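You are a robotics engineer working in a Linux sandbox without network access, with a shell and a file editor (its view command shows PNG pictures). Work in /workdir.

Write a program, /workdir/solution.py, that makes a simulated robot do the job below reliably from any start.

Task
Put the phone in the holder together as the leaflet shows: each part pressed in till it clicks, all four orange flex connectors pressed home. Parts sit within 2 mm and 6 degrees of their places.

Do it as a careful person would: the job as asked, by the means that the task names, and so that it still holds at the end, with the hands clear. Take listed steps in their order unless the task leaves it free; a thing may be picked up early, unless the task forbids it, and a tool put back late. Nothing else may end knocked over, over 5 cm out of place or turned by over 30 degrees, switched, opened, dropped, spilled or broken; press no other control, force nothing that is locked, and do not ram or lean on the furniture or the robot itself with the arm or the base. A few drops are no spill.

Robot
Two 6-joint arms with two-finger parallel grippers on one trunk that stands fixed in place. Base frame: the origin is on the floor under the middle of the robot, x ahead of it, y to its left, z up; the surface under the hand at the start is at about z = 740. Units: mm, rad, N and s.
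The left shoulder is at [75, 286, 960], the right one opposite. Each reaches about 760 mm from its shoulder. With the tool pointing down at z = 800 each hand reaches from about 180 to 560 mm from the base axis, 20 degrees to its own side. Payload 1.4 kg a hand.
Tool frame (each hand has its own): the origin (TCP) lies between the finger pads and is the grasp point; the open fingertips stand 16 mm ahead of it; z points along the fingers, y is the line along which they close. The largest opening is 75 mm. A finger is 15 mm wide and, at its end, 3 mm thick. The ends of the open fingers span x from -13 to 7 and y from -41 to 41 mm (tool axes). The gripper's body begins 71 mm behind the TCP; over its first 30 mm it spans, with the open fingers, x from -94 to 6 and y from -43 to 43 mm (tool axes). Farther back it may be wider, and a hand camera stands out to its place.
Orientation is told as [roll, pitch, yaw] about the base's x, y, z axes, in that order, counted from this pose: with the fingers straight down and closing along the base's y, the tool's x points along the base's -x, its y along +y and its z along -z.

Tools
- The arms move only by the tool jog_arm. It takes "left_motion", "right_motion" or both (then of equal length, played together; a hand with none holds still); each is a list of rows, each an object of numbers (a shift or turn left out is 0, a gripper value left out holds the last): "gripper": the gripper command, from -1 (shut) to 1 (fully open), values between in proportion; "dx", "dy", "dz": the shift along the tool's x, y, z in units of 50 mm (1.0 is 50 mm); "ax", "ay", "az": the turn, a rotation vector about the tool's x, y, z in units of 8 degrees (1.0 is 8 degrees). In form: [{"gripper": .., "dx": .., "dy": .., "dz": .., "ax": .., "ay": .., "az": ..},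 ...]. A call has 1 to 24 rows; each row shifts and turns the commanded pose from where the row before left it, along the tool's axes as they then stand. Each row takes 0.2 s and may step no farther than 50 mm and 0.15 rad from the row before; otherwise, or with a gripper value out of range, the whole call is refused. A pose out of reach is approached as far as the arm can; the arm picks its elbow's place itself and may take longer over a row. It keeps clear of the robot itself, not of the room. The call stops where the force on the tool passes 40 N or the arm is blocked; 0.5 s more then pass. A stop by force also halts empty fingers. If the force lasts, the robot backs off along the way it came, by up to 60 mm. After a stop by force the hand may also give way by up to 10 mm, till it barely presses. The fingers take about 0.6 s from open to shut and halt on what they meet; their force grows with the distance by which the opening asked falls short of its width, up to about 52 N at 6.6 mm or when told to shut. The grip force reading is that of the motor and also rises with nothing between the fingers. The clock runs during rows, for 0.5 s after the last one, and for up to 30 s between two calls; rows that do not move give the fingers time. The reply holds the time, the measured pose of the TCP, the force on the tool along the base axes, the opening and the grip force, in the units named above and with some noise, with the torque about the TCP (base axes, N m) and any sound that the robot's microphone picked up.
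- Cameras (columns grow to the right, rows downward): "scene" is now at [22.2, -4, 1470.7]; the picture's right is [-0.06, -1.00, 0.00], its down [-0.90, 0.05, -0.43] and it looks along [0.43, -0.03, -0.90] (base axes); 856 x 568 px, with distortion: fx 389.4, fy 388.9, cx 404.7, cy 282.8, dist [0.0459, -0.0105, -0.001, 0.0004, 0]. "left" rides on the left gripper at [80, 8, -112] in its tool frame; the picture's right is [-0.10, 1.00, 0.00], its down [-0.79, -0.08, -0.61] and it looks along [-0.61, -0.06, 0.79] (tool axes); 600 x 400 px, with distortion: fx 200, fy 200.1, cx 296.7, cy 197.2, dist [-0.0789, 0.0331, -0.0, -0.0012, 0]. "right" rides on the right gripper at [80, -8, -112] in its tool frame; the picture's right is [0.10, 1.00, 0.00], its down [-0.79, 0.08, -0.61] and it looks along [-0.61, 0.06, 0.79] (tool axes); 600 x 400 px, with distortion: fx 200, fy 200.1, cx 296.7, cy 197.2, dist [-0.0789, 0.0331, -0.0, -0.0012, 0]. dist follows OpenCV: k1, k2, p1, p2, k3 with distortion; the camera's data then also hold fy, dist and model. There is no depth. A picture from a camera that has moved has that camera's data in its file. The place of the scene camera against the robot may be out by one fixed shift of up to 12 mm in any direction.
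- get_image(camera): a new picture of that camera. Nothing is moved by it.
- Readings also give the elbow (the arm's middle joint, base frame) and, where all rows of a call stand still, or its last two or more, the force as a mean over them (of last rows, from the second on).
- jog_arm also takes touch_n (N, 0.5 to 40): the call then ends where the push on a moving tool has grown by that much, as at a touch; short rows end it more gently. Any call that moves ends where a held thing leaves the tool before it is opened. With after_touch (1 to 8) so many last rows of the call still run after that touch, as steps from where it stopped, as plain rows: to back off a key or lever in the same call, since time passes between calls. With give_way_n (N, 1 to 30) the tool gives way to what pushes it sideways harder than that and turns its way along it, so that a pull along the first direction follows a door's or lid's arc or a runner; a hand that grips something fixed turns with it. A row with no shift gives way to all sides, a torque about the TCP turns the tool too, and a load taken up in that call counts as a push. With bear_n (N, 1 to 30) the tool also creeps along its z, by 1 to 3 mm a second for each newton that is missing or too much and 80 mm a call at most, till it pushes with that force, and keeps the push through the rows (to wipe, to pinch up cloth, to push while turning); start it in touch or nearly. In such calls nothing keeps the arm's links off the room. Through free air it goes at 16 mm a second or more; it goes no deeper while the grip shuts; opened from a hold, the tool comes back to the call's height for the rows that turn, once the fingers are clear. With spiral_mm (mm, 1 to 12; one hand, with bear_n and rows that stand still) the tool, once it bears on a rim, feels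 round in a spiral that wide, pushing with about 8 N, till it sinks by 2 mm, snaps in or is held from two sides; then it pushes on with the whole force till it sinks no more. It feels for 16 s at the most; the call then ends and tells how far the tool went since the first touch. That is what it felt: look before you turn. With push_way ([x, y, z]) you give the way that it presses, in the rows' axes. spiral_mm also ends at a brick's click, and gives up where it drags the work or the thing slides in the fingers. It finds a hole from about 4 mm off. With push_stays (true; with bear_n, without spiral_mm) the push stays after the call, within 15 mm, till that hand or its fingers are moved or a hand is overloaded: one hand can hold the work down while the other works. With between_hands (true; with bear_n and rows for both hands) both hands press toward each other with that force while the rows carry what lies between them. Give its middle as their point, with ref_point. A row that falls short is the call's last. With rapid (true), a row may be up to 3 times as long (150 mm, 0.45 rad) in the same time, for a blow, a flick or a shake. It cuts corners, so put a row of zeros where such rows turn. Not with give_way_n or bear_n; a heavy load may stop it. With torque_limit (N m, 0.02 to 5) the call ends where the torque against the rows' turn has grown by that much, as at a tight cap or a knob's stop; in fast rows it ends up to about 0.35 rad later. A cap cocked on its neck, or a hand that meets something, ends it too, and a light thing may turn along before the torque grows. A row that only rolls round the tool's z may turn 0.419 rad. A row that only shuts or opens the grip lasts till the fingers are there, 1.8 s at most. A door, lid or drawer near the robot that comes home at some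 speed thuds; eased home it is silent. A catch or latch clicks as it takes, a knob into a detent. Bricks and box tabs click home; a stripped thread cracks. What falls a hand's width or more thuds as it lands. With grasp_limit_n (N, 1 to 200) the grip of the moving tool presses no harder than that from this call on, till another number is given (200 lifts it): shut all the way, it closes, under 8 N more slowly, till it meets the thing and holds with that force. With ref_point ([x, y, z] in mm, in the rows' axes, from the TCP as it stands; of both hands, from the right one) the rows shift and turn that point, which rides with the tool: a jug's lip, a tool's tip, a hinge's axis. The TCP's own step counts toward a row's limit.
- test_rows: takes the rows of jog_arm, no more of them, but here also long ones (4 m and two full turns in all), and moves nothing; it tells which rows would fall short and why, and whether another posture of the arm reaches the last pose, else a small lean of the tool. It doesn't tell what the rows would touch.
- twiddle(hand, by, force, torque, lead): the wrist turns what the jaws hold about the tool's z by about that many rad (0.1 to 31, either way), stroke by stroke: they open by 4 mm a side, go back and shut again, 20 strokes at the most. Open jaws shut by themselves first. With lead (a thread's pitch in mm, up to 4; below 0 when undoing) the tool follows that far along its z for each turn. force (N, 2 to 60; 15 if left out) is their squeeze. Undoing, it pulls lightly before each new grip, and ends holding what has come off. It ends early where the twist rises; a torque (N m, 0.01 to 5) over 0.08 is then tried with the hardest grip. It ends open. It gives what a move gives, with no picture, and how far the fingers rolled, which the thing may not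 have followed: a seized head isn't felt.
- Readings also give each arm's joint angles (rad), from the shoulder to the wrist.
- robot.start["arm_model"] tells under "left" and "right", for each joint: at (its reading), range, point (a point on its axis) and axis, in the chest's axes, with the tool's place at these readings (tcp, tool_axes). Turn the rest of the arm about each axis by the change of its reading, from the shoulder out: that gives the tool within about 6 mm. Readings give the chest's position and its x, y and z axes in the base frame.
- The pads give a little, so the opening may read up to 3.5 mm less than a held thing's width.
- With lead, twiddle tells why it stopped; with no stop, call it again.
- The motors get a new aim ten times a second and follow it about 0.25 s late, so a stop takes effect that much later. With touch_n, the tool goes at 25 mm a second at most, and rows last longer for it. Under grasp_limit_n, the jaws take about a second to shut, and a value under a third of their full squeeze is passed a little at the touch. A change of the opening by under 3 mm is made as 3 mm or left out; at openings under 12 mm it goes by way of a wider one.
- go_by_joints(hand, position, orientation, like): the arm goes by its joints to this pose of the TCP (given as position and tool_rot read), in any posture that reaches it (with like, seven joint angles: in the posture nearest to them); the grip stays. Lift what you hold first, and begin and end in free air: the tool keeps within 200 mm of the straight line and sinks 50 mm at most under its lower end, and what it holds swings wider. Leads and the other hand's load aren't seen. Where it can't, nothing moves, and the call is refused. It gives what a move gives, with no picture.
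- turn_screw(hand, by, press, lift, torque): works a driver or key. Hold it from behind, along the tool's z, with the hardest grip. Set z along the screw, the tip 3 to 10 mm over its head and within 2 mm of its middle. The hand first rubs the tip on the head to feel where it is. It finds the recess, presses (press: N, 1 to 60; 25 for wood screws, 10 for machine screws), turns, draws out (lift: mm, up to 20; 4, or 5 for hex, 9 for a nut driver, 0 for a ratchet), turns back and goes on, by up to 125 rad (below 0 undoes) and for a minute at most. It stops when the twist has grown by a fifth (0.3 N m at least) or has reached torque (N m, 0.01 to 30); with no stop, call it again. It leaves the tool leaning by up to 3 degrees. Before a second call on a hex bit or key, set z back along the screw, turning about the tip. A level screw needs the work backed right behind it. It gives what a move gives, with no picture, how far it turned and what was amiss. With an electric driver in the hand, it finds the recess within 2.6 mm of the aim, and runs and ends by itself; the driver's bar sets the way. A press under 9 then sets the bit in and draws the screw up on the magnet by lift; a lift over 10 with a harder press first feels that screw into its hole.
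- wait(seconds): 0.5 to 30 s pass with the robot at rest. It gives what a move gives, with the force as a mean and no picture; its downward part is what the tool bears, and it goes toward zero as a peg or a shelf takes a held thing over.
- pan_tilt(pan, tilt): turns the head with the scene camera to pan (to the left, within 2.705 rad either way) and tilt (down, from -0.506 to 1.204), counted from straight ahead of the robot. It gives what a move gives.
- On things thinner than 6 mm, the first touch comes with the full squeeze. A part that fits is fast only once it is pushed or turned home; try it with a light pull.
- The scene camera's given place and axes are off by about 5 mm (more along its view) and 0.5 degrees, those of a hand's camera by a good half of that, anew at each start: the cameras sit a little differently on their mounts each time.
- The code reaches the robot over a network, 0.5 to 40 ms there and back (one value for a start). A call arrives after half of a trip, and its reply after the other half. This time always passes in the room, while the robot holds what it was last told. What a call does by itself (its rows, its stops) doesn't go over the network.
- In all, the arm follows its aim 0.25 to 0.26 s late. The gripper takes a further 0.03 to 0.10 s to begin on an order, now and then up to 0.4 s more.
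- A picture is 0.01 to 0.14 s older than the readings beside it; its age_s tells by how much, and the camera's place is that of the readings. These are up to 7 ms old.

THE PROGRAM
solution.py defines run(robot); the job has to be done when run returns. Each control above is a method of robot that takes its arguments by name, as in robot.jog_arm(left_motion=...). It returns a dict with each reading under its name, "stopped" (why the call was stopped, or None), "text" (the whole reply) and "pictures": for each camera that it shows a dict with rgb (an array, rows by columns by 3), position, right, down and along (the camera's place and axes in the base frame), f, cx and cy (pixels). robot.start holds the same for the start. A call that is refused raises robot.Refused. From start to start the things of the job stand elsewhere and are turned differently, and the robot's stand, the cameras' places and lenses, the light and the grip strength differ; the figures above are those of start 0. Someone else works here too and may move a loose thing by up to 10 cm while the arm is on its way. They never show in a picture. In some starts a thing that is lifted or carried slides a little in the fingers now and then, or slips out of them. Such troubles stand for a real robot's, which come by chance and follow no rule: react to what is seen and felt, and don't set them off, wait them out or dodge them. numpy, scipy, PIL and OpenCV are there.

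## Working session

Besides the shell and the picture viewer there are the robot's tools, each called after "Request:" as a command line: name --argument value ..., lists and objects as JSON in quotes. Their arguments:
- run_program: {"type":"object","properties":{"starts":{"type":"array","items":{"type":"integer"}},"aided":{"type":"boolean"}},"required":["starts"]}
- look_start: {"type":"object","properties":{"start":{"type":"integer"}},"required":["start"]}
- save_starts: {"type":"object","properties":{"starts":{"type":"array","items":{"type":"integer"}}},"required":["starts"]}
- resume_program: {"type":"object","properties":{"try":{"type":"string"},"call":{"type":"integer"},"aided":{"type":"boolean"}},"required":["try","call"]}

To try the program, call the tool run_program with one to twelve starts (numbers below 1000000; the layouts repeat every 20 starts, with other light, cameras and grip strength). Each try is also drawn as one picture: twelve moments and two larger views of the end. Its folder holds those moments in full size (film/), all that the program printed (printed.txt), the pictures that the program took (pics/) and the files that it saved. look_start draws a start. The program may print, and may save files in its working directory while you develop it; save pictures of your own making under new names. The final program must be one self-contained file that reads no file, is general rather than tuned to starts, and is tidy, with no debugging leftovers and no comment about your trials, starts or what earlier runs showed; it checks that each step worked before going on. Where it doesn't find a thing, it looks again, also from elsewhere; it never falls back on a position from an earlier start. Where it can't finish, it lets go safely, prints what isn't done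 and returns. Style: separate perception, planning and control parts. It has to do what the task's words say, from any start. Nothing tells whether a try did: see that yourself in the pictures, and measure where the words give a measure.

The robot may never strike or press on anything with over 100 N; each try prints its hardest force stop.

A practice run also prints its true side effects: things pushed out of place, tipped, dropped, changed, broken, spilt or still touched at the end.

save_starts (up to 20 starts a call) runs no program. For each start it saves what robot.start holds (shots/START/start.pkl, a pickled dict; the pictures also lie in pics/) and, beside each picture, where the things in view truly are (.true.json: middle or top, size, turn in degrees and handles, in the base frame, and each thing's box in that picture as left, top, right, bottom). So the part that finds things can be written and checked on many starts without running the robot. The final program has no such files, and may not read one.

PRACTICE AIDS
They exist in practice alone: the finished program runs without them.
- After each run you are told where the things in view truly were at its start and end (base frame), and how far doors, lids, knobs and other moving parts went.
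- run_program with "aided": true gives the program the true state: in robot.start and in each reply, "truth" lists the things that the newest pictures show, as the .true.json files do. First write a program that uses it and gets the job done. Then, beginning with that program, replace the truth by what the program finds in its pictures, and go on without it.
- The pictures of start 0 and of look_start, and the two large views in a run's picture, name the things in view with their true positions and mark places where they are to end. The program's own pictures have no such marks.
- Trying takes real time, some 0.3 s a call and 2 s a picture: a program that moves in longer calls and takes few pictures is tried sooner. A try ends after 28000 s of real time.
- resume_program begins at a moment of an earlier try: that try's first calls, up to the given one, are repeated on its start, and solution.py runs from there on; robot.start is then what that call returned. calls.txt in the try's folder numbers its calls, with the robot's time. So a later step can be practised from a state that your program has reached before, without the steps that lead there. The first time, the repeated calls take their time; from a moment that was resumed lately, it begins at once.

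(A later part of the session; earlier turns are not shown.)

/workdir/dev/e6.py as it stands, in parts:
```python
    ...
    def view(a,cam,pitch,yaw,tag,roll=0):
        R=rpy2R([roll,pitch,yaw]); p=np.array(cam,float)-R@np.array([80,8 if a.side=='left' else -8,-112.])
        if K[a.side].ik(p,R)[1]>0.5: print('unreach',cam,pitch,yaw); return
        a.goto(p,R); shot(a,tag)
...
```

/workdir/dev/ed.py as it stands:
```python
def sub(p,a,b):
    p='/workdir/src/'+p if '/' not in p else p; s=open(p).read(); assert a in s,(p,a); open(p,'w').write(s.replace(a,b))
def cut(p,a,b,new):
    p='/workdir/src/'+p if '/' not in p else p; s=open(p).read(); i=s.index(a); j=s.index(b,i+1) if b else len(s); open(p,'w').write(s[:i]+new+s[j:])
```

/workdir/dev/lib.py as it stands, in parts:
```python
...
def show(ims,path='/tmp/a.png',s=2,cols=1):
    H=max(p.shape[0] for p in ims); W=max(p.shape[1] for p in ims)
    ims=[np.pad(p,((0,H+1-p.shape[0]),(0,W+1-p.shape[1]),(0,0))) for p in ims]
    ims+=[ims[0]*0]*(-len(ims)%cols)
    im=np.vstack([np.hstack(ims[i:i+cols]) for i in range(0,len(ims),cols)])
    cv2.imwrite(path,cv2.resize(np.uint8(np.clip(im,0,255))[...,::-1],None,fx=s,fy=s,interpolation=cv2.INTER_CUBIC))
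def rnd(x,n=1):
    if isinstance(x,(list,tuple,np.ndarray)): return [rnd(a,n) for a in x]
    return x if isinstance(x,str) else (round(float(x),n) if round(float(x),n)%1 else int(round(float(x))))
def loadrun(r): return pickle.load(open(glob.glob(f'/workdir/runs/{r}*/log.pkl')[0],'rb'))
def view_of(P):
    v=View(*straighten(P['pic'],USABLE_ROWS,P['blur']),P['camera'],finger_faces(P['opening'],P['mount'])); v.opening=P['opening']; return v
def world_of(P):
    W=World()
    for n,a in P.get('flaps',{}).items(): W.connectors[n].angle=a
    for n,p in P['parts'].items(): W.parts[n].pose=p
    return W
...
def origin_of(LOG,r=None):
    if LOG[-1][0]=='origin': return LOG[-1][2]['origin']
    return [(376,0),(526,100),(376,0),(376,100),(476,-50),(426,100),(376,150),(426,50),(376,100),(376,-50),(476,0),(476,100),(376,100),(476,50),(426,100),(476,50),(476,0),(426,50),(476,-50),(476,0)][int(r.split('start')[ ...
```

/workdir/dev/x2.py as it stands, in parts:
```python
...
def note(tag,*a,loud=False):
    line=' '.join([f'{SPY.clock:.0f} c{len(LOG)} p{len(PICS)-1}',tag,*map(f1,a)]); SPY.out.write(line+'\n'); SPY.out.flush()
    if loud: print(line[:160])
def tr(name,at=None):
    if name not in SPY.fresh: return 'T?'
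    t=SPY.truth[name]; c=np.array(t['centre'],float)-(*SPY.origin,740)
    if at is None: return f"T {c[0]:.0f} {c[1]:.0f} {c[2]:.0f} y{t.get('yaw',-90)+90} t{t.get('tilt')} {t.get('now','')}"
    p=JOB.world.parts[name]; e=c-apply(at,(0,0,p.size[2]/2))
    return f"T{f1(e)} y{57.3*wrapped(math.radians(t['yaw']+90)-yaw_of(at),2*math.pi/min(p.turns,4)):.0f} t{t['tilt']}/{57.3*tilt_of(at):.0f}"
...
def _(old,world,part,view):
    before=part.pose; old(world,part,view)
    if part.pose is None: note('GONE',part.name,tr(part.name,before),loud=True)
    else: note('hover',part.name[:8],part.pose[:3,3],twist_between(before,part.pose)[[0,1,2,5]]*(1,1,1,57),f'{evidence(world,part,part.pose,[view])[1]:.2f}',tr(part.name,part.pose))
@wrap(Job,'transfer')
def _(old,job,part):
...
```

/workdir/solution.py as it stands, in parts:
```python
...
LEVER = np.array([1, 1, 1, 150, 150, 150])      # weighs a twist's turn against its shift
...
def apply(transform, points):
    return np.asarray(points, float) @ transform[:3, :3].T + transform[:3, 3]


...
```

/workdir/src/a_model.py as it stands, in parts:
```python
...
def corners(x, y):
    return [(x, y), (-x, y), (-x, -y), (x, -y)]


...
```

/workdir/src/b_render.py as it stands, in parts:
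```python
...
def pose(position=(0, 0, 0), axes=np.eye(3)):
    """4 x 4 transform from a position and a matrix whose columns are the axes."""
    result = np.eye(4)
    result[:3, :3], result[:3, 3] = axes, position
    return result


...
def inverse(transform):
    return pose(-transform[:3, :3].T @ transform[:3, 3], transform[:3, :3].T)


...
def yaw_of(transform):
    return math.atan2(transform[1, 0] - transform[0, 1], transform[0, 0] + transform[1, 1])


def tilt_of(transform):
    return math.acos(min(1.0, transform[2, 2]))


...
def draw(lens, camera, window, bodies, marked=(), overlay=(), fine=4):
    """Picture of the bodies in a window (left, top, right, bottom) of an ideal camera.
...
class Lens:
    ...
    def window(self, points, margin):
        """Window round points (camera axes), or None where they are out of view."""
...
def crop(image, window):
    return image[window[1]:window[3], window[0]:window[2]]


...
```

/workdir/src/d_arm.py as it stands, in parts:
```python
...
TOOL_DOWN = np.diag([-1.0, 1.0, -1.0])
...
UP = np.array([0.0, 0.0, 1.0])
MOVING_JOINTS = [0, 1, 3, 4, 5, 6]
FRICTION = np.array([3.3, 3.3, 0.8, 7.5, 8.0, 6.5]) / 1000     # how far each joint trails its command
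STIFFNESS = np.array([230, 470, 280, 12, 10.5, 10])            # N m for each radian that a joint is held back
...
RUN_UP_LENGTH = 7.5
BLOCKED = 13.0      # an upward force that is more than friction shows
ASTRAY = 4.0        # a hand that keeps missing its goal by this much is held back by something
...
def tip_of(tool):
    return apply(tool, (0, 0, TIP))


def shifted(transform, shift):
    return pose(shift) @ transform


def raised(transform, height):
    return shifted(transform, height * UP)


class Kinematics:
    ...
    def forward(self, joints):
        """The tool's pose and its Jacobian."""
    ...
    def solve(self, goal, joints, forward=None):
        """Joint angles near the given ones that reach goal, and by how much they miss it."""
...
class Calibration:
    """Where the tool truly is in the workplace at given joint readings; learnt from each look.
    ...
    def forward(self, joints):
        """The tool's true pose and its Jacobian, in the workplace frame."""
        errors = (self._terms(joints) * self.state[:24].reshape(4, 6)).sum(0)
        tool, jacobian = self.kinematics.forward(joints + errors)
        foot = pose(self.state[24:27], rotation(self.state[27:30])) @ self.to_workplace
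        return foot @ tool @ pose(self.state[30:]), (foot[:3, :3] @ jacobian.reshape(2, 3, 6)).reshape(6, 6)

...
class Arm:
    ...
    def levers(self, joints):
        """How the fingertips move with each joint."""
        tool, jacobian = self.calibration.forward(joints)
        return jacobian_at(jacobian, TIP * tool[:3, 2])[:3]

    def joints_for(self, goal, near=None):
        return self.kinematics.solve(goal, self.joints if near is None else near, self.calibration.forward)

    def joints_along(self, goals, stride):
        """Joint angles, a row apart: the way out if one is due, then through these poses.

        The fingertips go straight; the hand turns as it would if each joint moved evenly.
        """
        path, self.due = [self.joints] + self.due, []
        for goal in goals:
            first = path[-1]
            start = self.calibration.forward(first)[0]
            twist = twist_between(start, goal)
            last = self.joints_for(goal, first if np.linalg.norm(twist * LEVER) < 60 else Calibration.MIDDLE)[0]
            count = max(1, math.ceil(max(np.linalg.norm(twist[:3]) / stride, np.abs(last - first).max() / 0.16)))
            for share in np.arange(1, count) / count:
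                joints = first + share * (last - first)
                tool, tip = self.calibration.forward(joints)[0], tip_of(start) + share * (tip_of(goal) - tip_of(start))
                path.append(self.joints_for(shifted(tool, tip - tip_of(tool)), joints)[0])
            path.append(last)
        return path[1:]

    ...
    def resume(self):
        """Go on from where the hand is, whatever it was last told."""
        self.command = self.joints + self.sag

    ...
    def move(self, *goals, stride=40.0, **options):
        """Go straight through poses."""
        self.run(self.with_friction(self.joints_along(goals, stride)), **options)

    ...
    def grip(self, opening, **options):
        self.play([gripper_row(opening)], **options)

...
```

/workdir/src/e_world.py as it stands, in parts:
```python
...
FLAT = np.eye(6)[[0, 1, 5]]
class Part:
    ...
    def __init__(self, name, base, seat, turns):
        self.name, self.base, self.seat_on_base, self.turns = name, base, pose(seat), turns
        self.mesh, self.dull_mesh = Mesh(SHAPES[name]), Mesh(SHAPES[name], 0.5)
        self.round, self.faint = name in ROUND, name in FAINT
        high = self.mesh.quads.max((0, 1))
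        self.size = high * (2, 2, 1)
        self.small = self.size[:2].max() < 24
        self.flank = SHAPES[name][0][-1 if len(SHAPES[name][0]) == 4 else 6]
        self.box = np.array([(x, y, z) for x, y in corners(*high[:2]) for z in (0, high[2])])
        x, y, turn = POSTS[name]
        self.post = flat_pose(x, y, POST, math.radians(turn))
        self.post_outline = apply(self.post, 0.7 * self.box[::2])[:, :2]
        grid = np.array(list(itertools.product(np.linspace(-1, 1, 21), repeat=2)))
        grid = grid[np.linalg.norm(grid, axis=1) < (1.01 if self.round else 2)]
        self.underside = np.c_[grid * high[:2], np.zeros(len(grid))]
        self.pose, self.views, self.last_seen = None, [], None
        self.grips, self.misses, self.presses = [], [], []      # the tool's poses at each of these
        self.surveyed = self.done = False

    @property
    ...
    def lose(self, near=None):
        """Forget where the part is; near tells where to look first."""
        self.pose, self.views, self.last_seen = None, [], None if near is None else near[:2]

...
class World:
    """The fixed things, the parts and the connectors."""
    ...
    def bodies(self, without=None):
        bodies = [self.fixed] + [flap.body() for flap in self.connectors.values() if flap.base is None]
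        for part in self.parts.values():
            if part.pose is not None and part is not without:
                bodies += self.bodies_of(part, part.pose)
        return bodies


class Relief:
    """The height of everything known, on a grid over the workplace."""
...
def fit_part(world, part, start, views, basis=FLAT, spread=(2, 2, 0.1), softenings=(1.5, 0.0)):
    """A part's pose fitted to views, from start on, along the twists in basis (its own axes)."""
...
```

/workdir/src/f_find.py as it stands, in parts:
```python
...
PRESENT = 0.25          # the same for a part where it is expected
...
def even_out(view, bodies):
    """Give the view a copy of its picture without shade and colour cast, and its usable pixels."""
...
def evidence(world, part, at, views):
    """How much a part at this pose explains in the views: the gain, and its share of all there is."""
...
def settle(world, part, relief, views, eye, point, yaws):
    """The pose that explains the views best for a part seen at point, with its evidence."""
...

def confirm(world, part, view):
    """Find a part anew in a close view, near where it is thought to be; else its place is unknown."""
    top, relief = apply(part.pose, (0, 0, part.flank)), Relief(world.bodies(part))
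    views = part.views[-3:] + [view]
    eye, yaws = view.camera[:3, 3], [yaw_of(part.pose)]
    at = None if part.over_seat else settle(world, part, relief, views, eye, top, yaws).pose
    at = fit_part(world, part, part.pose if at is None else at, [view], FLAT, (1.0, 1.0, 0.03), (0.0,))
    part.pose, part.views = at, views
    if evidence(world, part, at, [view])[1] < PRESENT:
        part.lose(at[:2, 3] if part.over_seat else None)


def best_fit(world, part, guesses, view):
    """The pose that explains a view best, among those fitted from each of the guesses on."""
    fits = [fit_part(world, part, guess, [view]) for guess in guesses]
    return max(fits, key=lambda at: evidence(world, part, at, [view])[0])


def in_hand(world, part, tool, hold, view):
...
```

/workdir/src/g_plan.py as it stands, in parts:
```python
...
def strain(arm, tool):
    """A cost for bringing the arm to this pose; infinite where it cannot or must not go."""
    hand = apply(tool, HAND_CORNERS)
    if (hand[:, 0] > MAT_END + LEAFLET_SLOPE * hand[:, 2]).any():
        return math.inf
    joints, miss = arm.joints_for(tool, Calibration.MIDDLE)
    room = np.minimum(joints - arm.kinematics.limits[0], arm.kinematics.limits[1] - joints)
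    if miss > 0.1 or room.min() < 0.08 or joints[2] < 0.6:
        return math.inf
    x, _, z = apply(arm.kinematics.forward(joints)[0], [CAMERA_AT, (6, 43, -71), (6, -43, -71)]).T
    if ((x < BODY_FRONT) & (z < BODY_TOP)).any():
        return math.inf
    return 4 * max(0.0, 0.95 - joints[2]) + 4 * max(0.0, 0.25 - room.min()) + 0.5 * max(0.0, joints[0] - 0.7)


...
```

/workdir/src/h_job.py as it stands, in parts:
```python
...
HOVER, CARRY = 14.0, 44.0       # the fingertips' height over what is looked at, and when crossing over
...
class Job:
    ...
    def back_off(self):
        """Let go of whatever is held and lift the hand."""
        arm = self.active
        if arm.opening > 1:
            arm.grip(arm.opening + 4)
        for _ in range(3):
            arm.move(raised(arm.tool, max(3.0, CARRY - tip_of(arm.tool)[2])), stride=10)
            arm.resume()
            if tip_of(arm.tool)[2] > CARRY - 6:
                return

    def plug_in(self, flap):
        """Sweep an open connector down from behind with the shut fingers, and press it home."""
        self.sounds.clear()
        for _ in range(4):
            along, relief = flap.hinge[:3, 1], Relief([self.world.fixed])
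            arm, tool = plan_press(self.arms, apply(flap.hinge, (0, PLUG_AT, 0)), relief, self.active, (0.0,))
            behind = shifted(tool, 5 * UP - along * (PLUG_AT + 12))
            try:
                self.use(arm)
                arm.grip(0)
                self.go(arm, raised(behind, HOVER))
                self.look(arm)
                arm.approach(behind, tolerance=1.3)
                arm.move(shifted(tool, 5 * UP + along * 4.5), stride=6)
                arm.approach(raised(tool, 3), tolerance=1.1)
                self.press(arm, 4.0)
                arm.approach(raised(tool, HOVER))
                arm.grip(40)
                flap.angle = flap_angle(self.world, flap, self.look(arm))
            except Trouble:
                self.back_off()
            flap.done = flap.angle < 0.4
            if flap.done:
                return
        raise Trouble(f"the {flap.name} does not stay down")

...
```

View /workdir/runs/034_start338/film.png

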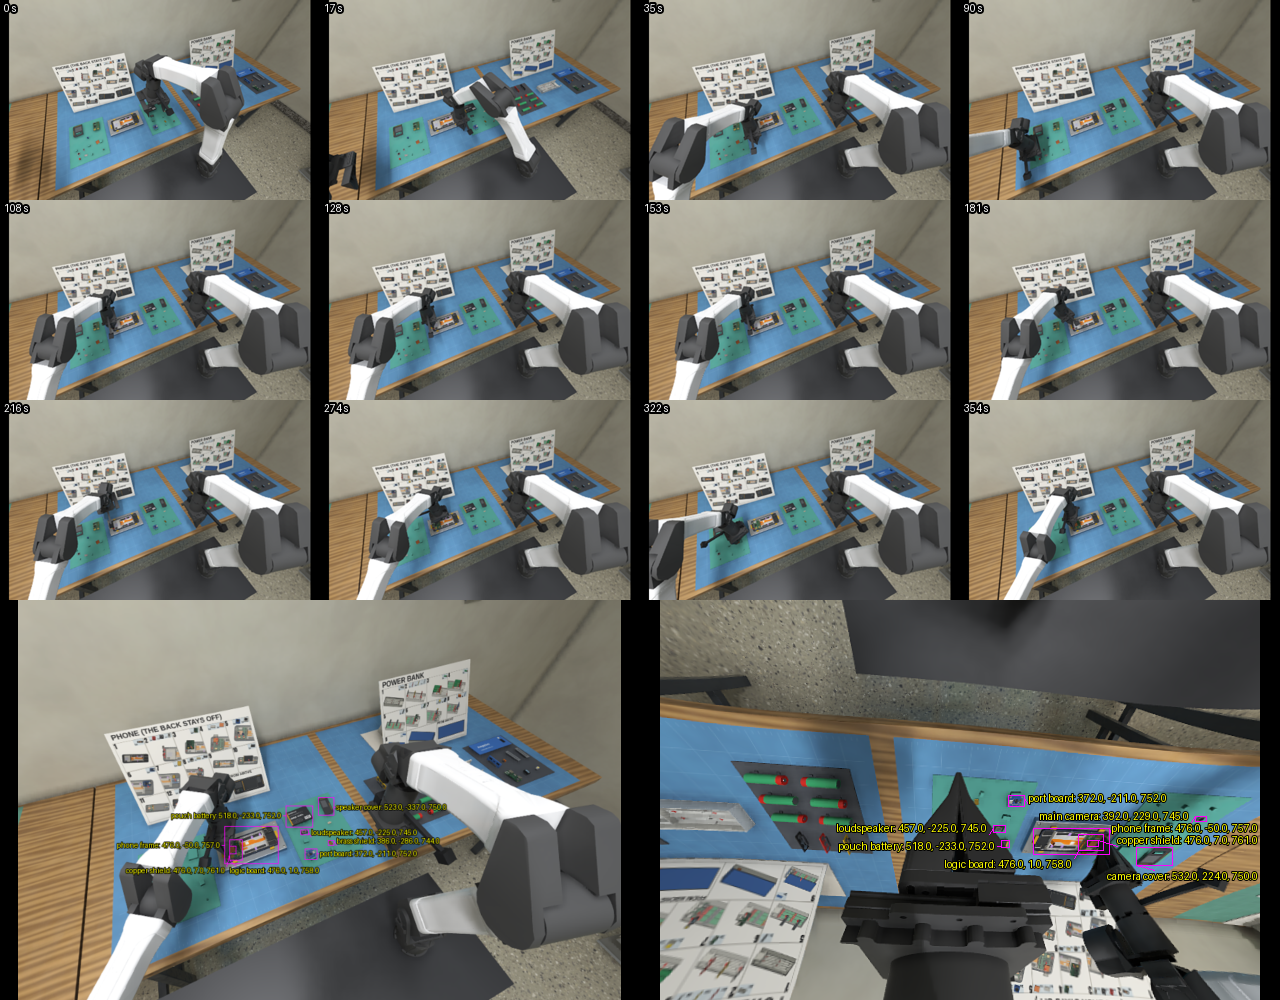

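```bash
cd /workdir/dev && python - <<'E'
from lib import *
ims=[]
for r,ks,name in (('034_start331',(21,26,30,34),'earpiece'),('034_start324',(25,26,30),'earpiece'),('034_start337',(20,21,22),'earpiece')):
    LOG,PICS=loadrun(r); O=origin_of(LOG)
    for k in ks:
        P=PICS[k]; v=view_of(P); W=world_of(P); part=W.parts[name]
        at=part.pose if part.pose is not None else None
        t=P['truth'].get(name); c=np.array(t['centre'])-np.r_[O,740] if t else at[:3,3]
        even_out(v,W.bodies())
        w=v.window(c+np.array([(x,y,0) for x,y in corners(16,16)]),2)
        print(r,k,P['tag'],rnd(c),t and t['tilt'],at is not None and (rnd(at[:3,3]),rnd(57*tilt_of(at)),rnd(evidence(W,part,at,[v])[1],2)),P['opening'])
        im=np.vstack([crop(v.image,w),draw(v.lens,v.camera,w,W.bodies(),overlay=v.fingers)[...,:3]])
        ims.append(cv2.resize(im,(75,140),interpolation=cv2.INTER_CUBIC))
show(ims,s=2,cols=10)
E
awk '$1>=680 && $1<=760' ../runs/034_start332/notes.txt | cut -c1-150; awk '$1>=195 && $1<=310' ../runs/034_start337/notes.txt | cut -c1-150;  awk '$1>=630 && $1<=700' ../runs/034_start341/notes.txt | cut -c1-150
```

```text
034_start331 21 ['hover', 'earpiece'] [-59, 281, 8] 38 ([-59.3, 281.8, 6.9], 43.2, -0.14) 25.9
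034_start331 26 ['hover', 'earpiece'] [-59, 281, 8] 38 ([-60.1, 282, 6.6], 41.9, -0.03) 26.9
034_start331 30 ['hover', 'earpiece'] [-59, 281, 8] 38 ([-59.7, 281.5, 6.7], 35.8, -0.13) 26.9
034_start331 34 ['hover', 'earpiece'] [-59, 281, 8] 38 ([-59.7, 281.5, 6.8], 35.9, -0.18) 26.9
034_start324 25 ['put', 'earpiece'] [23, 75, 20] 1 ([22.9, 74.8, 18.1], 0, 0.9) 75.0
034_start324 26 ['hover', 'earpiece'] [23, 75, 20] 1 ([23, 74.8, 18.1], 0, 0.05) 26.0
034_start324 30 ['hover', 'earpiece'] [23, 75, 20] 1 ([23, 74.8, 18.2], 0, 0.3) 27.1
034_start337 20 ['held', 'earpiece'] [20, 76, 26] 1 False 12.1
034_start337 21 ['put', 'earpiece'] [21, 76, 21] 6 ([20.7, 75.4, 18.1], 0, -0.05) 30.1
034_start337 22 ['put', 'earpiece'] [21, 76, 21] 6 ([19.6, 74, 18.1], 0, 0.36) 74.8
688 c368 p53 grip r [-0.8 0 -0.5] 22.2 23.0 lean -0.2 yaw -1.5 n 7
696 c370 p53 >> right hand out of reach, approached as far as the arm can: row 8 (row 8: the arm would meet the robot's body; short by 17.0 mm and 0.0
706 c374 p54 held [-0.3 0 -0.1 0 0 0] T[0.5 -0.1 2.3] y-1 t30/36
718 c382 p55 put loudspea [0 0 0] [-0.2 -0.3 1.3] 0.74 T[0 -0.4 1.1] y1 t33/36 1
718 c382 p55 TROUBLE the right arm fell short
726 c386 p56 hover loudspea [-44.2 -164.9 5.9] [0.1 0.1 -0.7 0.5] 0.75 T[0 -0.1 1.7] y-1 t33/40
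731 c389 p56 grip r [0.7 0 -0.5] 22.2 23.0 lean -0.4 yaw 1.0 n 3
742 c393 p57 held [1 -1.1 1.4 -1.2 -0.7 0.5] T[1.2 -0.6 1.2] y-1 t6/0
751 c399 p58 put loudspea [0 0 0] [1.1 -0.9 -0.9] 0.77 T[1.6 -1.4 -0.1] y-1 t0/0 1
199 c104 p20 held [0.1 0.5 -0.5 0.2 0.3 0.2] T[0.5 -0.4 0.5] y-1 t1/0
225 c118 p22 put earpiece [0.6 -0.3 0] [0.9 0 36.8] 0.76 T[0.9 0.2 2.6] y39 t6/0 2
230 c120 p23 hover earpiece [20.8 76.1 18.1] [-0.3 0.3 0 1.4] 0.70 T[0.2 -0.1 1.4] y1 t6/0
235 c123 p23 grip l [-0.1 0 0] 5.5 6.0 lean -0.2 yaw 38.2 n 3
239 c125 p24 held [-0.3 0.1 0 0.1 0.3 -0.1] T[0.1 0.2 2.2] y-0 t2/0
266 c140 p26 put earpiece [0.6 -0.7 0] [2.3 0.7 -1] 0.90 T[2.9 1.2 1.6] y-2 t1/0 2
297 c162 p27 drag earpiece 22
307 c166 p28 hover logic bo [46.6 168.6 9.9] [0.3 0 0 0.2] 0.63 T[0.4 0.4 -0.1] y-0 t0/0
648 c328 p51 put brass sh [-0.2 0.7 0] [0.4 -0.6 0.8] 0.93 T[-0.8 -0.5 1.9] y-0 t1/0 2
654 c329 p51 FRAME [526.0, 100.0, 758.0] 1
665 c336 p52 press brass sh True [-1.3 1.7 9.5] [6.4 -69.8 24.9] [-1.3 0.8 -3] l 0.29 n 2
678 c341 p53 hover vibratio [-110.8 -286.9 9.9] [1.1 0.1 0 0] 0.38 T[-1.2 -0.1 0.6] y0 t0/0
683 c344 p53 grip r [0.6 0 -1.3] 8.6 9.8 lean -0.6 yaw 0.0 n 3
690 c347 p54 held [1.1 -1.6 -1.9 -0.2 1 0.2] T[-0.2 0.5 2] y-0 t4/1
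```

View /tmp/a.png

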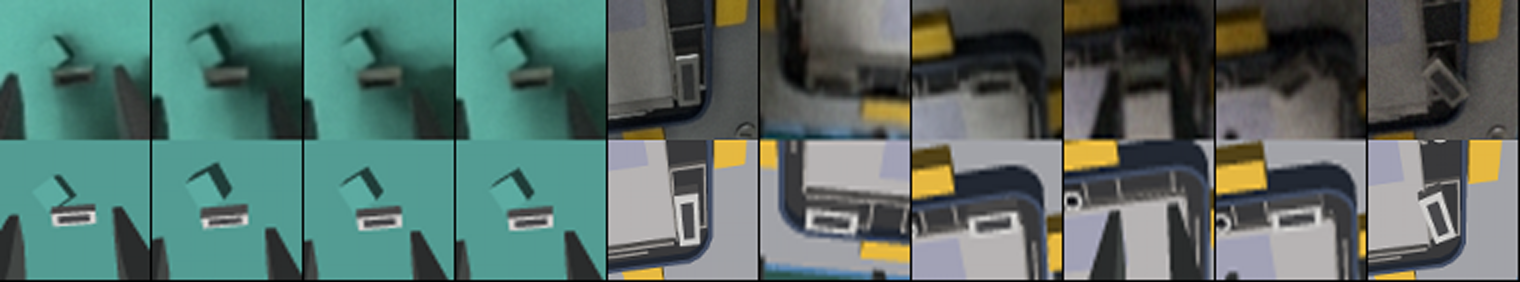

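```bash
cd /workdir/dev && cat > u3.py <<'E'
from lib import *
# around each release that ended far off: truth before and after the opening
import re
for r in sys.argv[1:]:
  for d in sorted(glob.glob(f'/workdir/runs/{r}*')):
    LOG,PICS=loadrun(os.path.basename(d)); O=np.r_[origin_of(LOG),740]
    for a,b in zip(PICS,PICS[1:]):
        if a['hold'] is None or b['tag'][0]!='put' or 'expected' not in b and 0: continue
        name=a['tag'][1]; s=a['side']
        cs=[c for c in range(a['call']+1,b['call']) if LOG[c-1][0]=='jog_arm' and len(LOG[c-1][1].get(s+'_motion',()))==1 and 'gripper' in LOG[c-1][1][s+'_motion'][0]]
        if not cs: continue
        c=cs[0]; T=lambda c:next((t for t in LOG[c-1][2].get('truth') or [] if t['name']==name),None)
        t0,t1,t2=T(c-1),T(c),T(c+1)
        if not(t0 and t1 and t2): continue
        part=World().parts[name] if 0 else None
        p=[np.array(t['centre'])-O for t in (t0,t1,t2)]; dy=[t['yaw']-t0['yaw'] for t in (t1,t2)]
        if np.linalg.norm((p[2]-p[0])[:2])>1.9 or abs(dy[1])>8 and 'motor' not in name:
            tool=a['camera']@inverse(a['mount']); o0,o1=LOG[c-2][2],LOG[c-1][2]
            print(os.path.basename(d)[-3:],c,name[:8],s[0],'yaw',rnd(57*yaw_of(tool@pose(axes=TOOL_DOWN)),0),'lean',rnd(np.arcsin(a['hold'][0,2]),2),rnd(p[0]),rnd(p[1]-p[0]),rnd(p[2]-p[1]),dy,'w',o0[s+'_gripper_width'],o1[s+'_gripper_width'],'d',rnd(np.array(o1[s+'_position'])-o0[s+'_position']),'F',rnd(o1[s+'_force'],0))
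E
python u3.py 032 033 034
```

```text
212 113 logic bo l yaw -90 lean 0 [2, 51, 24] [-2, 0, -5] [0, 0, 0] [0.0, 0.0] w 57.2 62.3 d [-0.7, 0, -0.2] F [-1, 2, 2]
212 242 port boa r yaw 89 lean 0 [1, -67, 26] [-2, 1, -6] [0, 0, 0] [1.0, 1.0] w 25.0 30.1 d [-0.8, -0.4, -0.9] F [-5, -6, 1]
212 285 vibratio r yaw 0 lean 0 [26, -58, 26] [2, 0, -6] [0, 0, 0] [0.0, 0.0] w 8.8 13.9 d [1.1, 0.2, -0.8] F [-9, -8, 1]
212 313 earphone r yaw 0 lean 0 [20, -72, 24] [2, 0, -4] [0, 0, 0] [0.0, 0.0] w 11.2 16.0 d [0.8, 0.5, -0.1] F [-6, -6, 1]
212 473 camera c l yaw 0 lean -0.15 [1, 57, 27] [-2, -1, -5] [0, 0, 0] [0.0, 0.0] w 50.9 56.0 d [0.1, -0.4, -1] F [-4, 3, 1]
213 64 selfie c l yaw 0 lean 0 [-2, 76, 24] [2, 0, -4] [0, 0, 0] [0.0, 0.0] w 5.6 12.6 d [-0.8, 0.8, -1.6] F [8, -3, 1]
213 110 logic bo l yaw -89 lean 0 [1, 50, 25] [-1, 2, -6] [0, 0, 0] [0.0, 0.0] w 57.4 62.2 d [0.5, -0.3, 0.3] F [-8, 5, 1]
213 169 wide-ang l yaw 0 lean 0 [-22, 45, 24] [0, -2, -2] [0, 0, 0] [0.0, 0.0] w 7.3 13.4 d [-0.5, -0.4, -0.9] F [5, -1, 1]
214 151 copper s l yaw 89 lean 0 [1, 56, 23] [0, 2, -2] [0, 0, 0] [0.0, 0.0] w 19.2 24.2 d [-0.1, -0.4, -0.4] F [0, 1, 2]
215 109 logic bo l yaw -90 lean 0 [1, 50, 26] [-1, 2, -7] [0, 0, 0] [0.0, 0.0] w 57.5 62.5 d [0.6, -0.3, -0.5] F [-8, 5, 1]
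215 255 vibratio r yaw 0 lean -0.45 [26, -60, 25] [1, 2, -5] [0, 0, 0] [1.0, 1.0] w 9.1 14.0 d [0, 0.1, -0.7] F [1, 0, 2]
215 283 earphone r yaw 0 lean -0.3 [23, -71, 23] [-2, -1, -3] [0, 0, 0] [0.0, 0.0] w 11.1 16.1 d [1, 0.3, -1] F [-4, -2, 2]
215 425 speaker  r yaw 0 lean -0.3 [0, -66, 26] [0, 2, -4] [0, 0, 0] [0.0, 0.0] w 33.5 38.5 d [0.5, -0.3, 0.4] F [1, 0, 0]
216 262 brass sh r yaw 1 lean -0.15 [-2, -66, 26] [2, 0, -5] [0, 0, 0] [1.0, 1.0] w 7.8 12.8 d [0.2, -0.3, 0.5] F [0, 0, 0]
216 284 vibratio r yaw 0 lean -0.3 [26, -59, 24] [2, 0, -4] [0, 0, 0] [0.0, 0.0] w 8.8 13.9 d [-0.3, 0.4, -1.2] F [6, 2, 4]
217 445 camera c l yaw 0 lean 0 [0, 58, 28] [0, -2, -6] [0, 0, 0] [4.0, 4.0] w 51.2 56.2 d [1.3, -1, -0.4] F [-8, 4, 2]
218 101 earpiece l yaw 0 lean -0.3 [21, 77, 23] [-2, -1, -3] [0, 0, 0] [0.0, 0.0] w 5.3 13.3 d [-0.3, -0.5, -0.2] F [1, 0, 2]
218 467 speaker  r yaw 1 lean -0.15 [0, -67, 27] [0, 2, -5] [0, 0, 0] [0.0, 0.0] w 33.4 37.6 d [-0.1, 0.1, -0.4] F [1, -1, 2]
239 91 earpiece l yaw 0 lean -0.15 [21, 77, 23] [-1, -2, -3] [0, 0, 0] [0.0, 0.0] w 5.4 12.5 d [0.2, -0.7, -0.3] F [7, -3, 4]
239 340 brass sh r yaw 0 lean -0.15 [1, -67, 26] [-1, 2, -5] [0, 0, 0] [0.0, 2.0] w 8.0 12.8 d [1.7, 1.1, -0.7] F [-10, -5, 1]
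239 569 camera c l yaw 0 lean -0.15 [0, 58, 26] [0, -2, -4] [0, 0, 0] [-1.0, -1.0] w 50.9 56.0 d [0, 0, -0.8] F [7, -3, 3]
300 102 logic bo l yaw -90 lean 0 [0, 50, 26] [0, 2, -7] [0, 0, 0] [0.0, 0.0] w 57.4 62.3 d [0.4, -0.1, -0.5] F [1, -1, 2]
300 204 port boa r yaw 90 lean 0 [0, -67, 24] [0, 2, -4] [0, 0, 0] [0.0, 0.0] w 25.5 30.4 d [0, 0.7, -0.4] F [-5, -5, 2]
301 156 logic bo l yaw 90 lean 0 [-1, 50, 26] [1, 2, -7] [0, 0, 0] [0.0, 0.0] w 57.4 62.3 d [0.2, 0.5, -1.1] F [0, 0, 1]
301 202 copper s l yaw 90 lean 0 [-2, 57, 22] [2, 0, -1] [0, 0, 0] [0.0, 0.0] w 19.4 24.3 d [0.7, 0, -1] F [-2, 0, 0]
301 554 pouch ba l yaw 89 lean 0 [-3, -9, 22] [4, 0, -1] [-1, 1, 0] [0.0, 0.0] w 57.4 61.6 d [2.9, 0, 0.9] F [-9, 4, 2]
302 200 wide-ang l yaw 0 lean 0 [-22, 45, 24] [0, -2, -2] [0, 0, 0] [0.0, 0.0] w 7.3 13.4 d [0.3, 0, -0.4] F [1, 0, 1]
303 46 light se l yaw -1 lean 0 [-19, 77, 24] [0, -2, -4] [0, 0, 0] [0.0, 0.0] w 5.9 12.9 d [0.5, -0.1, -0.6] F [1, 1, 2]
303 105 logic bo l yaw -90 lean 0 [-1, 52, 25] [2, -1, -6] [0, 0, 0] [0.0, 0.0] w 57.3 62.4 d [0, 0.1, 0] F [-4, 3, 3]
305 345 earphone l yaw -89 lean -0.3 [21, -74, 24] [0, 2, -4] [0, 0, 0] [0.0, 0.0] w 5.5 12.5 d [-0.6, 0.3, -0.6] F [1, -1, 2]
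306 129 logic bo l yaw 89 lean 0 [0, 53, 25] [-1, -2, -6] [0, 0, 0] [0.0, 0.0] w 57.5 62.4 d [0.2, 0.1, -0.2] F [-1, 0, 3]
307 231 port boa r yaw 90 lean 0 [2, -67, 25] [-2, 1, -5] [0, 0, 0] [0.0, 0.0] w 25.2 30.2 d [0.2, -0.4, -1.5] F [-6, -7, 2]
308 202 main cam l yaw 0 lean 0.15 [-19, 61, 24] [-2, 0, -2] [0, 0, 0] [0.0, 0.0] w 11.2 16.1 d [-1, 0.8, -1.1] F [4, -2, 2]
309 47 light se l yaw 0 lean 0 [-19, 77, 25] [0, -2, -5] [0, 0, 0] [0.0, 0.0] w 5.5 12.5 d [0, 0.2, 0.4] F [1, 1, 0]
309 424 vibratio r yaw 0 lean 0.15 [26, -58, 25] [2, 0, -5] [0, 0, 0] [0.0, 0.0] w 8.6 13.7 d [-0.2, -0.3, -0.4] F [-3, -2, 3]
309 579 speaker  r yaw 0 lean 0 [-1, -64, 26] [2, -1, -4] [0, 0, 0] [0.0, 0.0] w 33.6 37.6 d [-0.3, 0, -0.9] F [2, 1, 2]
310 528 camera c l yaw 0 lean -0.15 [1, 56, 27] [-2, 0, -5] [0, 0, 0] [0.0, 0.0] w 50.9 56.0 d [0.4, 0.1, -0.7] F [4, -2, 1]
311 220 wide-ang l yaw 0 lean 0 [-21, 43, 26] [-2, 1, -4] [0, 0, 0] [0.0, 0.0] w 7.3 13.4 d [-0.1, 0.1, 0.3] F [1, 1, 0]
311 347 earphone l yaw -89 lean -0.45 [23, -73, 23] [-1, 2, -3] [0, 0, 0] [0.0, 0.0] w 5.6 15.4 d [0.4, 0.4, 0.5] F [0, 0, 1]
321 134 logic bo l yaw 89 lean 0 [-1, 50, 25] [1, 2, -6] [0, 0, 0] [0.0, 0.0] w 57.2 62.2 d [0.5, 0.7, -0.6] F [-4, 2, 3]
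321 566 speaker  r yaw 0 lean -0.6 [-2, -65, 27] [2, 1, -5] [0, 0, 0] [0.0, 0.0] w 33.5 37.5 d [0.2, 0, 0] F [-7, -6, 2]
324 104 earpiece l yaw 0 lean -0.3 [20, 76, 22] [3, -1, -2] [0, 0, 0] [-1.0, -1.0] w 5.5 13.4 d [1, -0.5, -0.6] F [2, -1, 2]
329 131 logic bo l yaw -89 lean 0 [2, 52, 25] [-2, 0, -6] [0, 0, 0] [0.0, 0.0] w 57.4 62.4 d [0.3, 0.3, 0.1] F [0, 0, 3]
329 354 loudspea r yaw 0 lean 0 [-26, -64, 23] [2, 0, -3] [0, 0, 0] [0.0, 0.0] w 22.4 27.4 d [-0.7, -0.2, -1.2] F [0, 0, 2]
331 167 earpiece l yaw -89 lean 0 [21, 76, 26] [-1, 0, -6] [0, 0, 0] [-9.0, -9.0] w 12.5 17.6 d [-1.2, 0.2, -1.5] F [2, -1, 2]
331 331 port boa l yaw -90 lean -0.15 [2, -65, 26] [-2, -1, -6] [0, 0, 0] [2.0, 2.0] w 25.3 30.4 d [-0.5, -0.3, -1.1] F [3, 0, 0]
332 347 earphone r yaw 0 lean 0 [23, -72, 25] [-2, 0, -5] [0, 0, 0] [0.0, 0.0] w 10.9 16.0 d [0, -1.2, -0.8] F [-6, -5, 1]
333 128 logic bo l yaw -90 lean 0 [-1, 50, 24] [1, 2, -5] [0, 0, 0] [1.0, 1.0] w 57.6 61.6 d [-0.2, 0.1, -0.5] F [-6, 4, 2]
333 223 main cam l yaw 0 lean 0 [-21, 62, 24] [0, -2, -2] [0, 0, 0] [0.0, 0.0] w 11.2 15.8 d [0, -0.4, -0.3] F [-9, 3, 1]
333 270 port boa r yaw 89 lean -0.15 [-1, -68, 25] [1, 2, -5] [0, 0, 0] [1.0, 1.0] w 25.2 29.9 d [-0.2, -0.1, -1.1] F [7, 6, 3]
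334 516 camera c l yaw 0 lean 0 [0, 57, 27] [0, -2, -5] [0, 0, 0] [0.0, 0.0] w 51.4 56.2 d [0, 0, -0.3] F [-6, 2, 2]
335 494 speaker  r yaw 0 lean -0.3 [2, -65, 29] [-2, 1, -7] [0, 0, 0] [0.0, 0.0] w 33.6 37.6 d [-0.3, -0.2, -0.5] F [-2, -3, 1]
336 502 camera c l yaw 0 lean -0.15 [1, 57, 26] [-2, -1, -4] [0, 0, 0] [0.0, 0.0] w 50.9 55.9 d [1.1, -0.9, -1.9] F [-9, 6, 1]
337 85 selfie c l yaw 0 lean 0 [-1, 76, 25] [2, 0, -5] [0, 0, 0] [0.0, 0.0] w 5.5 12.5 d [0.1, -0.3, 0.1] F [-1, 2, 1]
337 111 earpiece l yaw -89 lean -0.45 [21, 77, 22] [0, -1, -1] [0, 0, 0] [40.0, 40.0] w 12.1 17.1 d [-0.1, -0.3, -0.3] F [-6, 2, 3]
337 135 earpiece l yaw 0 lean -0.15 [21, 75, 25] [2, 2, -5] [0, 0, 0] [-2.0, -2.0] w 5.5 12.5 d [1.2, 0, -0.7] F [-6, 3, 2]
337 363 vibratio r yaw 0 lean -0.15 [26, -58, 24] [2, 0, -4] [0, 0, 0] [1.0, 1.0] w 8.9 13.9 d [0.8, 0.4, 0.3] F [-4, -2, 1]
337 398 earphone r yaw 0 lean -0.15 [23, -73, 24] [-2, 1, -4] [0, 0, 0] [0.0, 0.0] w 11.2 16.2 d [0.7, -0.5, -0.8] F [-8, -4, 1]
337 426 loudspea r yaw 0 lean 0 [-26, -64, 24] [2, 0, -4] [0, 0, 0] [0.0, 0.0] w 22.2 27.2 d [0.4, -0.5, -0.1] F [-7, -5, 2]
341 54 light se l yaw 0 lean 0 [-18, 75, 22] [-2, 1, -2] [0, 0, 0] [0.0, 0.0] w 5.6 12.4 d [0.1, 0.2, 0] F [-7, 2, 2]
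341 226 wide-ang l yaw 0 lean -0.15 [-23, 43, 24] [2, 0, -2] [0, 0, 0] [0.0, 0.0] w 7.7 12.8 d [0.1, 0.2, 0.5] F [-1, 0, 0]
341 642 camera c l yaw 0 lean -0.3 [1, 56, 29] [-2, 0, -7] [0, 0, 0] [0.0, 0.0] w 51.1 56.2 d [0.1, 0.3, 0.1] F [0, 1, -1]
```

```bash
cd /workdir/dev && python - <<'E'
from lib import *
LOG,PICS=loadrun('034_start341'); last=None
for c,(n,kw,o) in enumerate(LOG,1):
    for t in o.get('truth') or []:
        if t['name']=='phone frame':
            k=(tuple(t['centre']),t['tilt'],t['yaw'])
            if k!=last: print(c,k,'prev listed',pc if last else None)
            last=k; pc=c
# least elbow angles and large force readings
for d in sorted(glob.glob('/workdir/runs/03[34]_*')):
    LOG,PICS=loadrun(os.path.basename(d))
    e=[o[s+'_joint angles'][3] for n,kw,o in LOG if n=='jog_arm' for s in ('left','right') if s+'_motion' in kw]
    print(d[-3:],rnd(min(e),2),end='; ')
E
awk '$1>=560 && $1<=650' ../runs/034_start341/notes.txt | cut -c1-150
```

```text
5 ((526.0, 100.0, 757.0), 0, -90.0) prev listed None
330 ((526.0, 100.0, 758.0), 1, -90.0) prev listed 312
519 ((526.0, 100.0, 757.0), 0, -90.0) prev listed 330
300 0.91; 301 0.61; 302 0.92; 303 0.84; 304 0.55; 305 0.76; 306 0.86; 307 0.76; 308 0.79; 309 1.18; 310 0.35; 311 0.74; 321 0.39; 324 0.55; 329 0.98; 331 0.76; 332 0.8; 333 0.69; 334 0.87; 335 0.69; 336 0.4; 337 0.69; 338 0.38; 341 0.59; 570 c284 p44 hover port boa [-111.6 -187.9 3.4] [0.3 -0.1 0.4 0] 0.77 T[-0.4 -0.1 -0.2] y0 t0/1
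576 c287 p44 grip l [-0.6 0 0.3] 25.4 26.0 lean -0.4 yaw -79.6 n 3
582 c290 p45 held [-0.1 1 -0.2 0.2 -0.1 0.4] T[0.3 -0.4 -0.3] y1 t1/0
587 c294 p46 put port boa [-0.5 0.2 0] [-0.2 0.3 1.4] 0.73 T[-1 -0.1 1.3] y1 t0/0 1
602 c303 p47 press port boa True [2.4 -1.2 17.4] [6.1 -69.6 23.4] [-1.6 1.6 -7.1] l 0.29 n 4
609 c307 p48 hover brass sh [-36.4 -164.7 3] [0.2 -0.4 0 -0.5] 0.97 T[-0.6 -0.3 0] y0 t0/0
614 c310 p48 grip l [0.2 0 0.5] 7.7 9.0 lean -0.4 yaw -35.1 n 3
621 c313 p49 held [-0.1 -0.4 -0.1 -0.6 -0.1 -0] T[-0.9 -0.5 1.1] y0 t7/0
648 c328 p51 put brass sh [-0.2 0.7 0] [0.4 -0.6 0.8] 0.93 T[-0.8 -0.5 1.9] y-0 t1/0 2
```

```bash
cd /workdir/dev && python - <<'E'
from ed import *
sub('d_arm.py','''BLOCKED = 13.0 ''','''LEAST_BEND = 0.6    # with a straighter elbow, friction reads as a great force
BLOCKED = 13.0 ''')
sub('d_arm.py','''    def joints_along(self, goals, stride):
''','''    def joints_in_passing(self, goal, near):
        """Joint angles that put the fingertips where goal has them; the hand leans rather than stretch the arm."""
        joints = self.joints_for(goal, near)[0].copy()
        if joints[ELBOW] < LEAST_BEND:
            joints[ELBOW], free = LEAST_BEND, [0, 1, 3]
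            for _ in range(6):
                miss = tip_of(goal) - tip_of(self.calibration.forward(joints)[0])
                joints[free] += np.linalg.solve(self.levers(joints)[:, free], miss).clip(-0.2, 0.2)
        return joints

    def joints_along(self, goals, stride):
''')
sub('d_arm.py','''            last = self.joints_for(goal, first if np.linalg.norm(twist * LEVER) < 60 else Calibration.MIDDLE)[0]
''','''            last = self.joints_in_passing(goal, first if np.linalg.norm(twist * LEVER) < 60 else Calibration.MIDDLE)
''')
sub('d_arm.py','''                path.append(self.joints_for(shifted(tool, tip - tip_of(tool)), joints)[0])
''','''                path.append(self.joints_in_passing(shifted(tool, tip - tip_of(tool)), joints))
''')
sub('d_arm.py','''MOVING_JOINTS = [0, 1, 3, 4, 5, 6]
''','''MOVING_JOINTS, ELBOW = [0, 1, 3, 4, 5, 6], 2
''')
sub('g_plan.py','joints[2] < 0.6','joints[ELBOW] < LEAST_BEND')
sub('g_plan.py','0.95 - joints[2]','0.95 - joints[ELBOW]')
cut('h_job.py','''        if arm.opening > 1:
            arm.grip(arm.opening + 4)''','    def plug_in','''        with contextlib.suppress(Trouble):
            if arm.opening > 1:
                arm.grip(arm.opening + 4)
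        for _ in range(6):
            with contextlib.suppress(Trouble):
                arm.move(raised(arm.tool, max(3.0, CARRY - tip_of(arm.tool)[2])), stride=10)
                arm.resume()
                if tip_of(arm.tool)[2] > CARRY - 6:
                    return

''')
cut('f_find.py','def confirm(','def best_fit','''def confirm(world, part, view):
    """Find a part anew in a close view, near where it is thought to be; else its place is unknown.

    A part that a search has found a second time at the same place is taken to be there.
    """
    top, relief = apply(part.pose, (0, 0, part.flank)), Relief(world.bodies(part))
    views = part.views[-3:] + [view]
    eye, yaws = view.camera[:3, 3], [yaw_of(part.pose)]
    at = None if part.over_seat else settle(world, part, relief, views, eye, top, yaws).pose
    at = fit_part(world, part, part.pose if at is None else at, [view], FLAT, (1.0, 1.0, 0.03), (0.0,))
    if evidence(world, part, at, [view])[1] >= PRESENT:
        part.pose, part.views = at, views
    elif not any(np.linalg.norm(top[:2] - spot) < 4 for spot in part.doubted):
        part.doubted.append(top[:2])
        part.lose(at[:2, 3] if part.over_seat else None)


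''')
sub('e_world.py','''        self.surveyed = self.done = False
''','''        self.doubted = []                                       # where a close view did not show it
        self.surveyed = self.done = False
''')
sub('/workdir/dev/x2.py','''    if part.pose is None: note('GONE',part.name,tr(part.name,before),loud=True)
''','''    if part.pose is None: note('GONE',part.name,tr(part.name,before),loud=True)
    elif part.pose is before: note('TRUSTED',part.name,tr(part.name,before),loud=True)
''')
E
cd /workdir; ./mk.sh; awk 'length>120' solution.py
```

```text
(no output)
```

```bash
cd /workdir && ls && ls src dev runs | head -80 && wc -l src/* && cat mk.sh
```

```text
__pycache__
dev
mk.sh
pics
runs
shots
solution.py
src
src_old1
start0
dev:
an12.py
an13.py
an14.py
an7.py
an9.py
an9b.py
arm1.py
arm2.py
arm3.py
ba.pkl
ba.py
ba2.pkl
ba2.py
base.py
cams0.pkl
cams2.pkl
cams3.pkl
comp.py
core.py
e1.py
e10.py
e11.py
e12.py
e2.py
e3.py
e4.py
e5.py
e6.py
e7.py
e8.py
e9.py
ed.py
fing.pkl
fing1.py
fit1.py
fit2.py
fit3.py
fit4.py
fit5.py
fit6.py
fit7.py
fitlib.py
fl1.py
geo.py
h1.py
j1.py
k1.py
k2.py
lev.pkl
lev.py
lf.py
lg.py
lib.py
m1.pkl
m1.py
m2.pkl
mkset.py
model0.py
model1.py
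model2.py
o1.py
p1.py
p2.py
p3.py
p4.py
p5.py
p6.py
p7.py
pal.py
pal2.py
parts0.py
parts_fit.pkl
pc1.py
pc2.py
pl1.py
q.py
r1.py
resc.py
s1.py
    12 src/a_head.py
   130 src/a_model.py
    38 src/a_place.py
   270 src/b_render.py
   132 src/c_align.py
   329 src/d_arm.py
   197 src/e_world.py
   324 src/f_find.py
   251 src/g_plan.py
   340 src/h_job.py
  2023 total
#!/bin/bash
cd /workdir; for f in src/a_head.py src/a_model.py src/a_place.py src/[b-z]_*.py "$@"; do cat $f; echo; echo; done > solution.py; python -m py_compile solution.py
```

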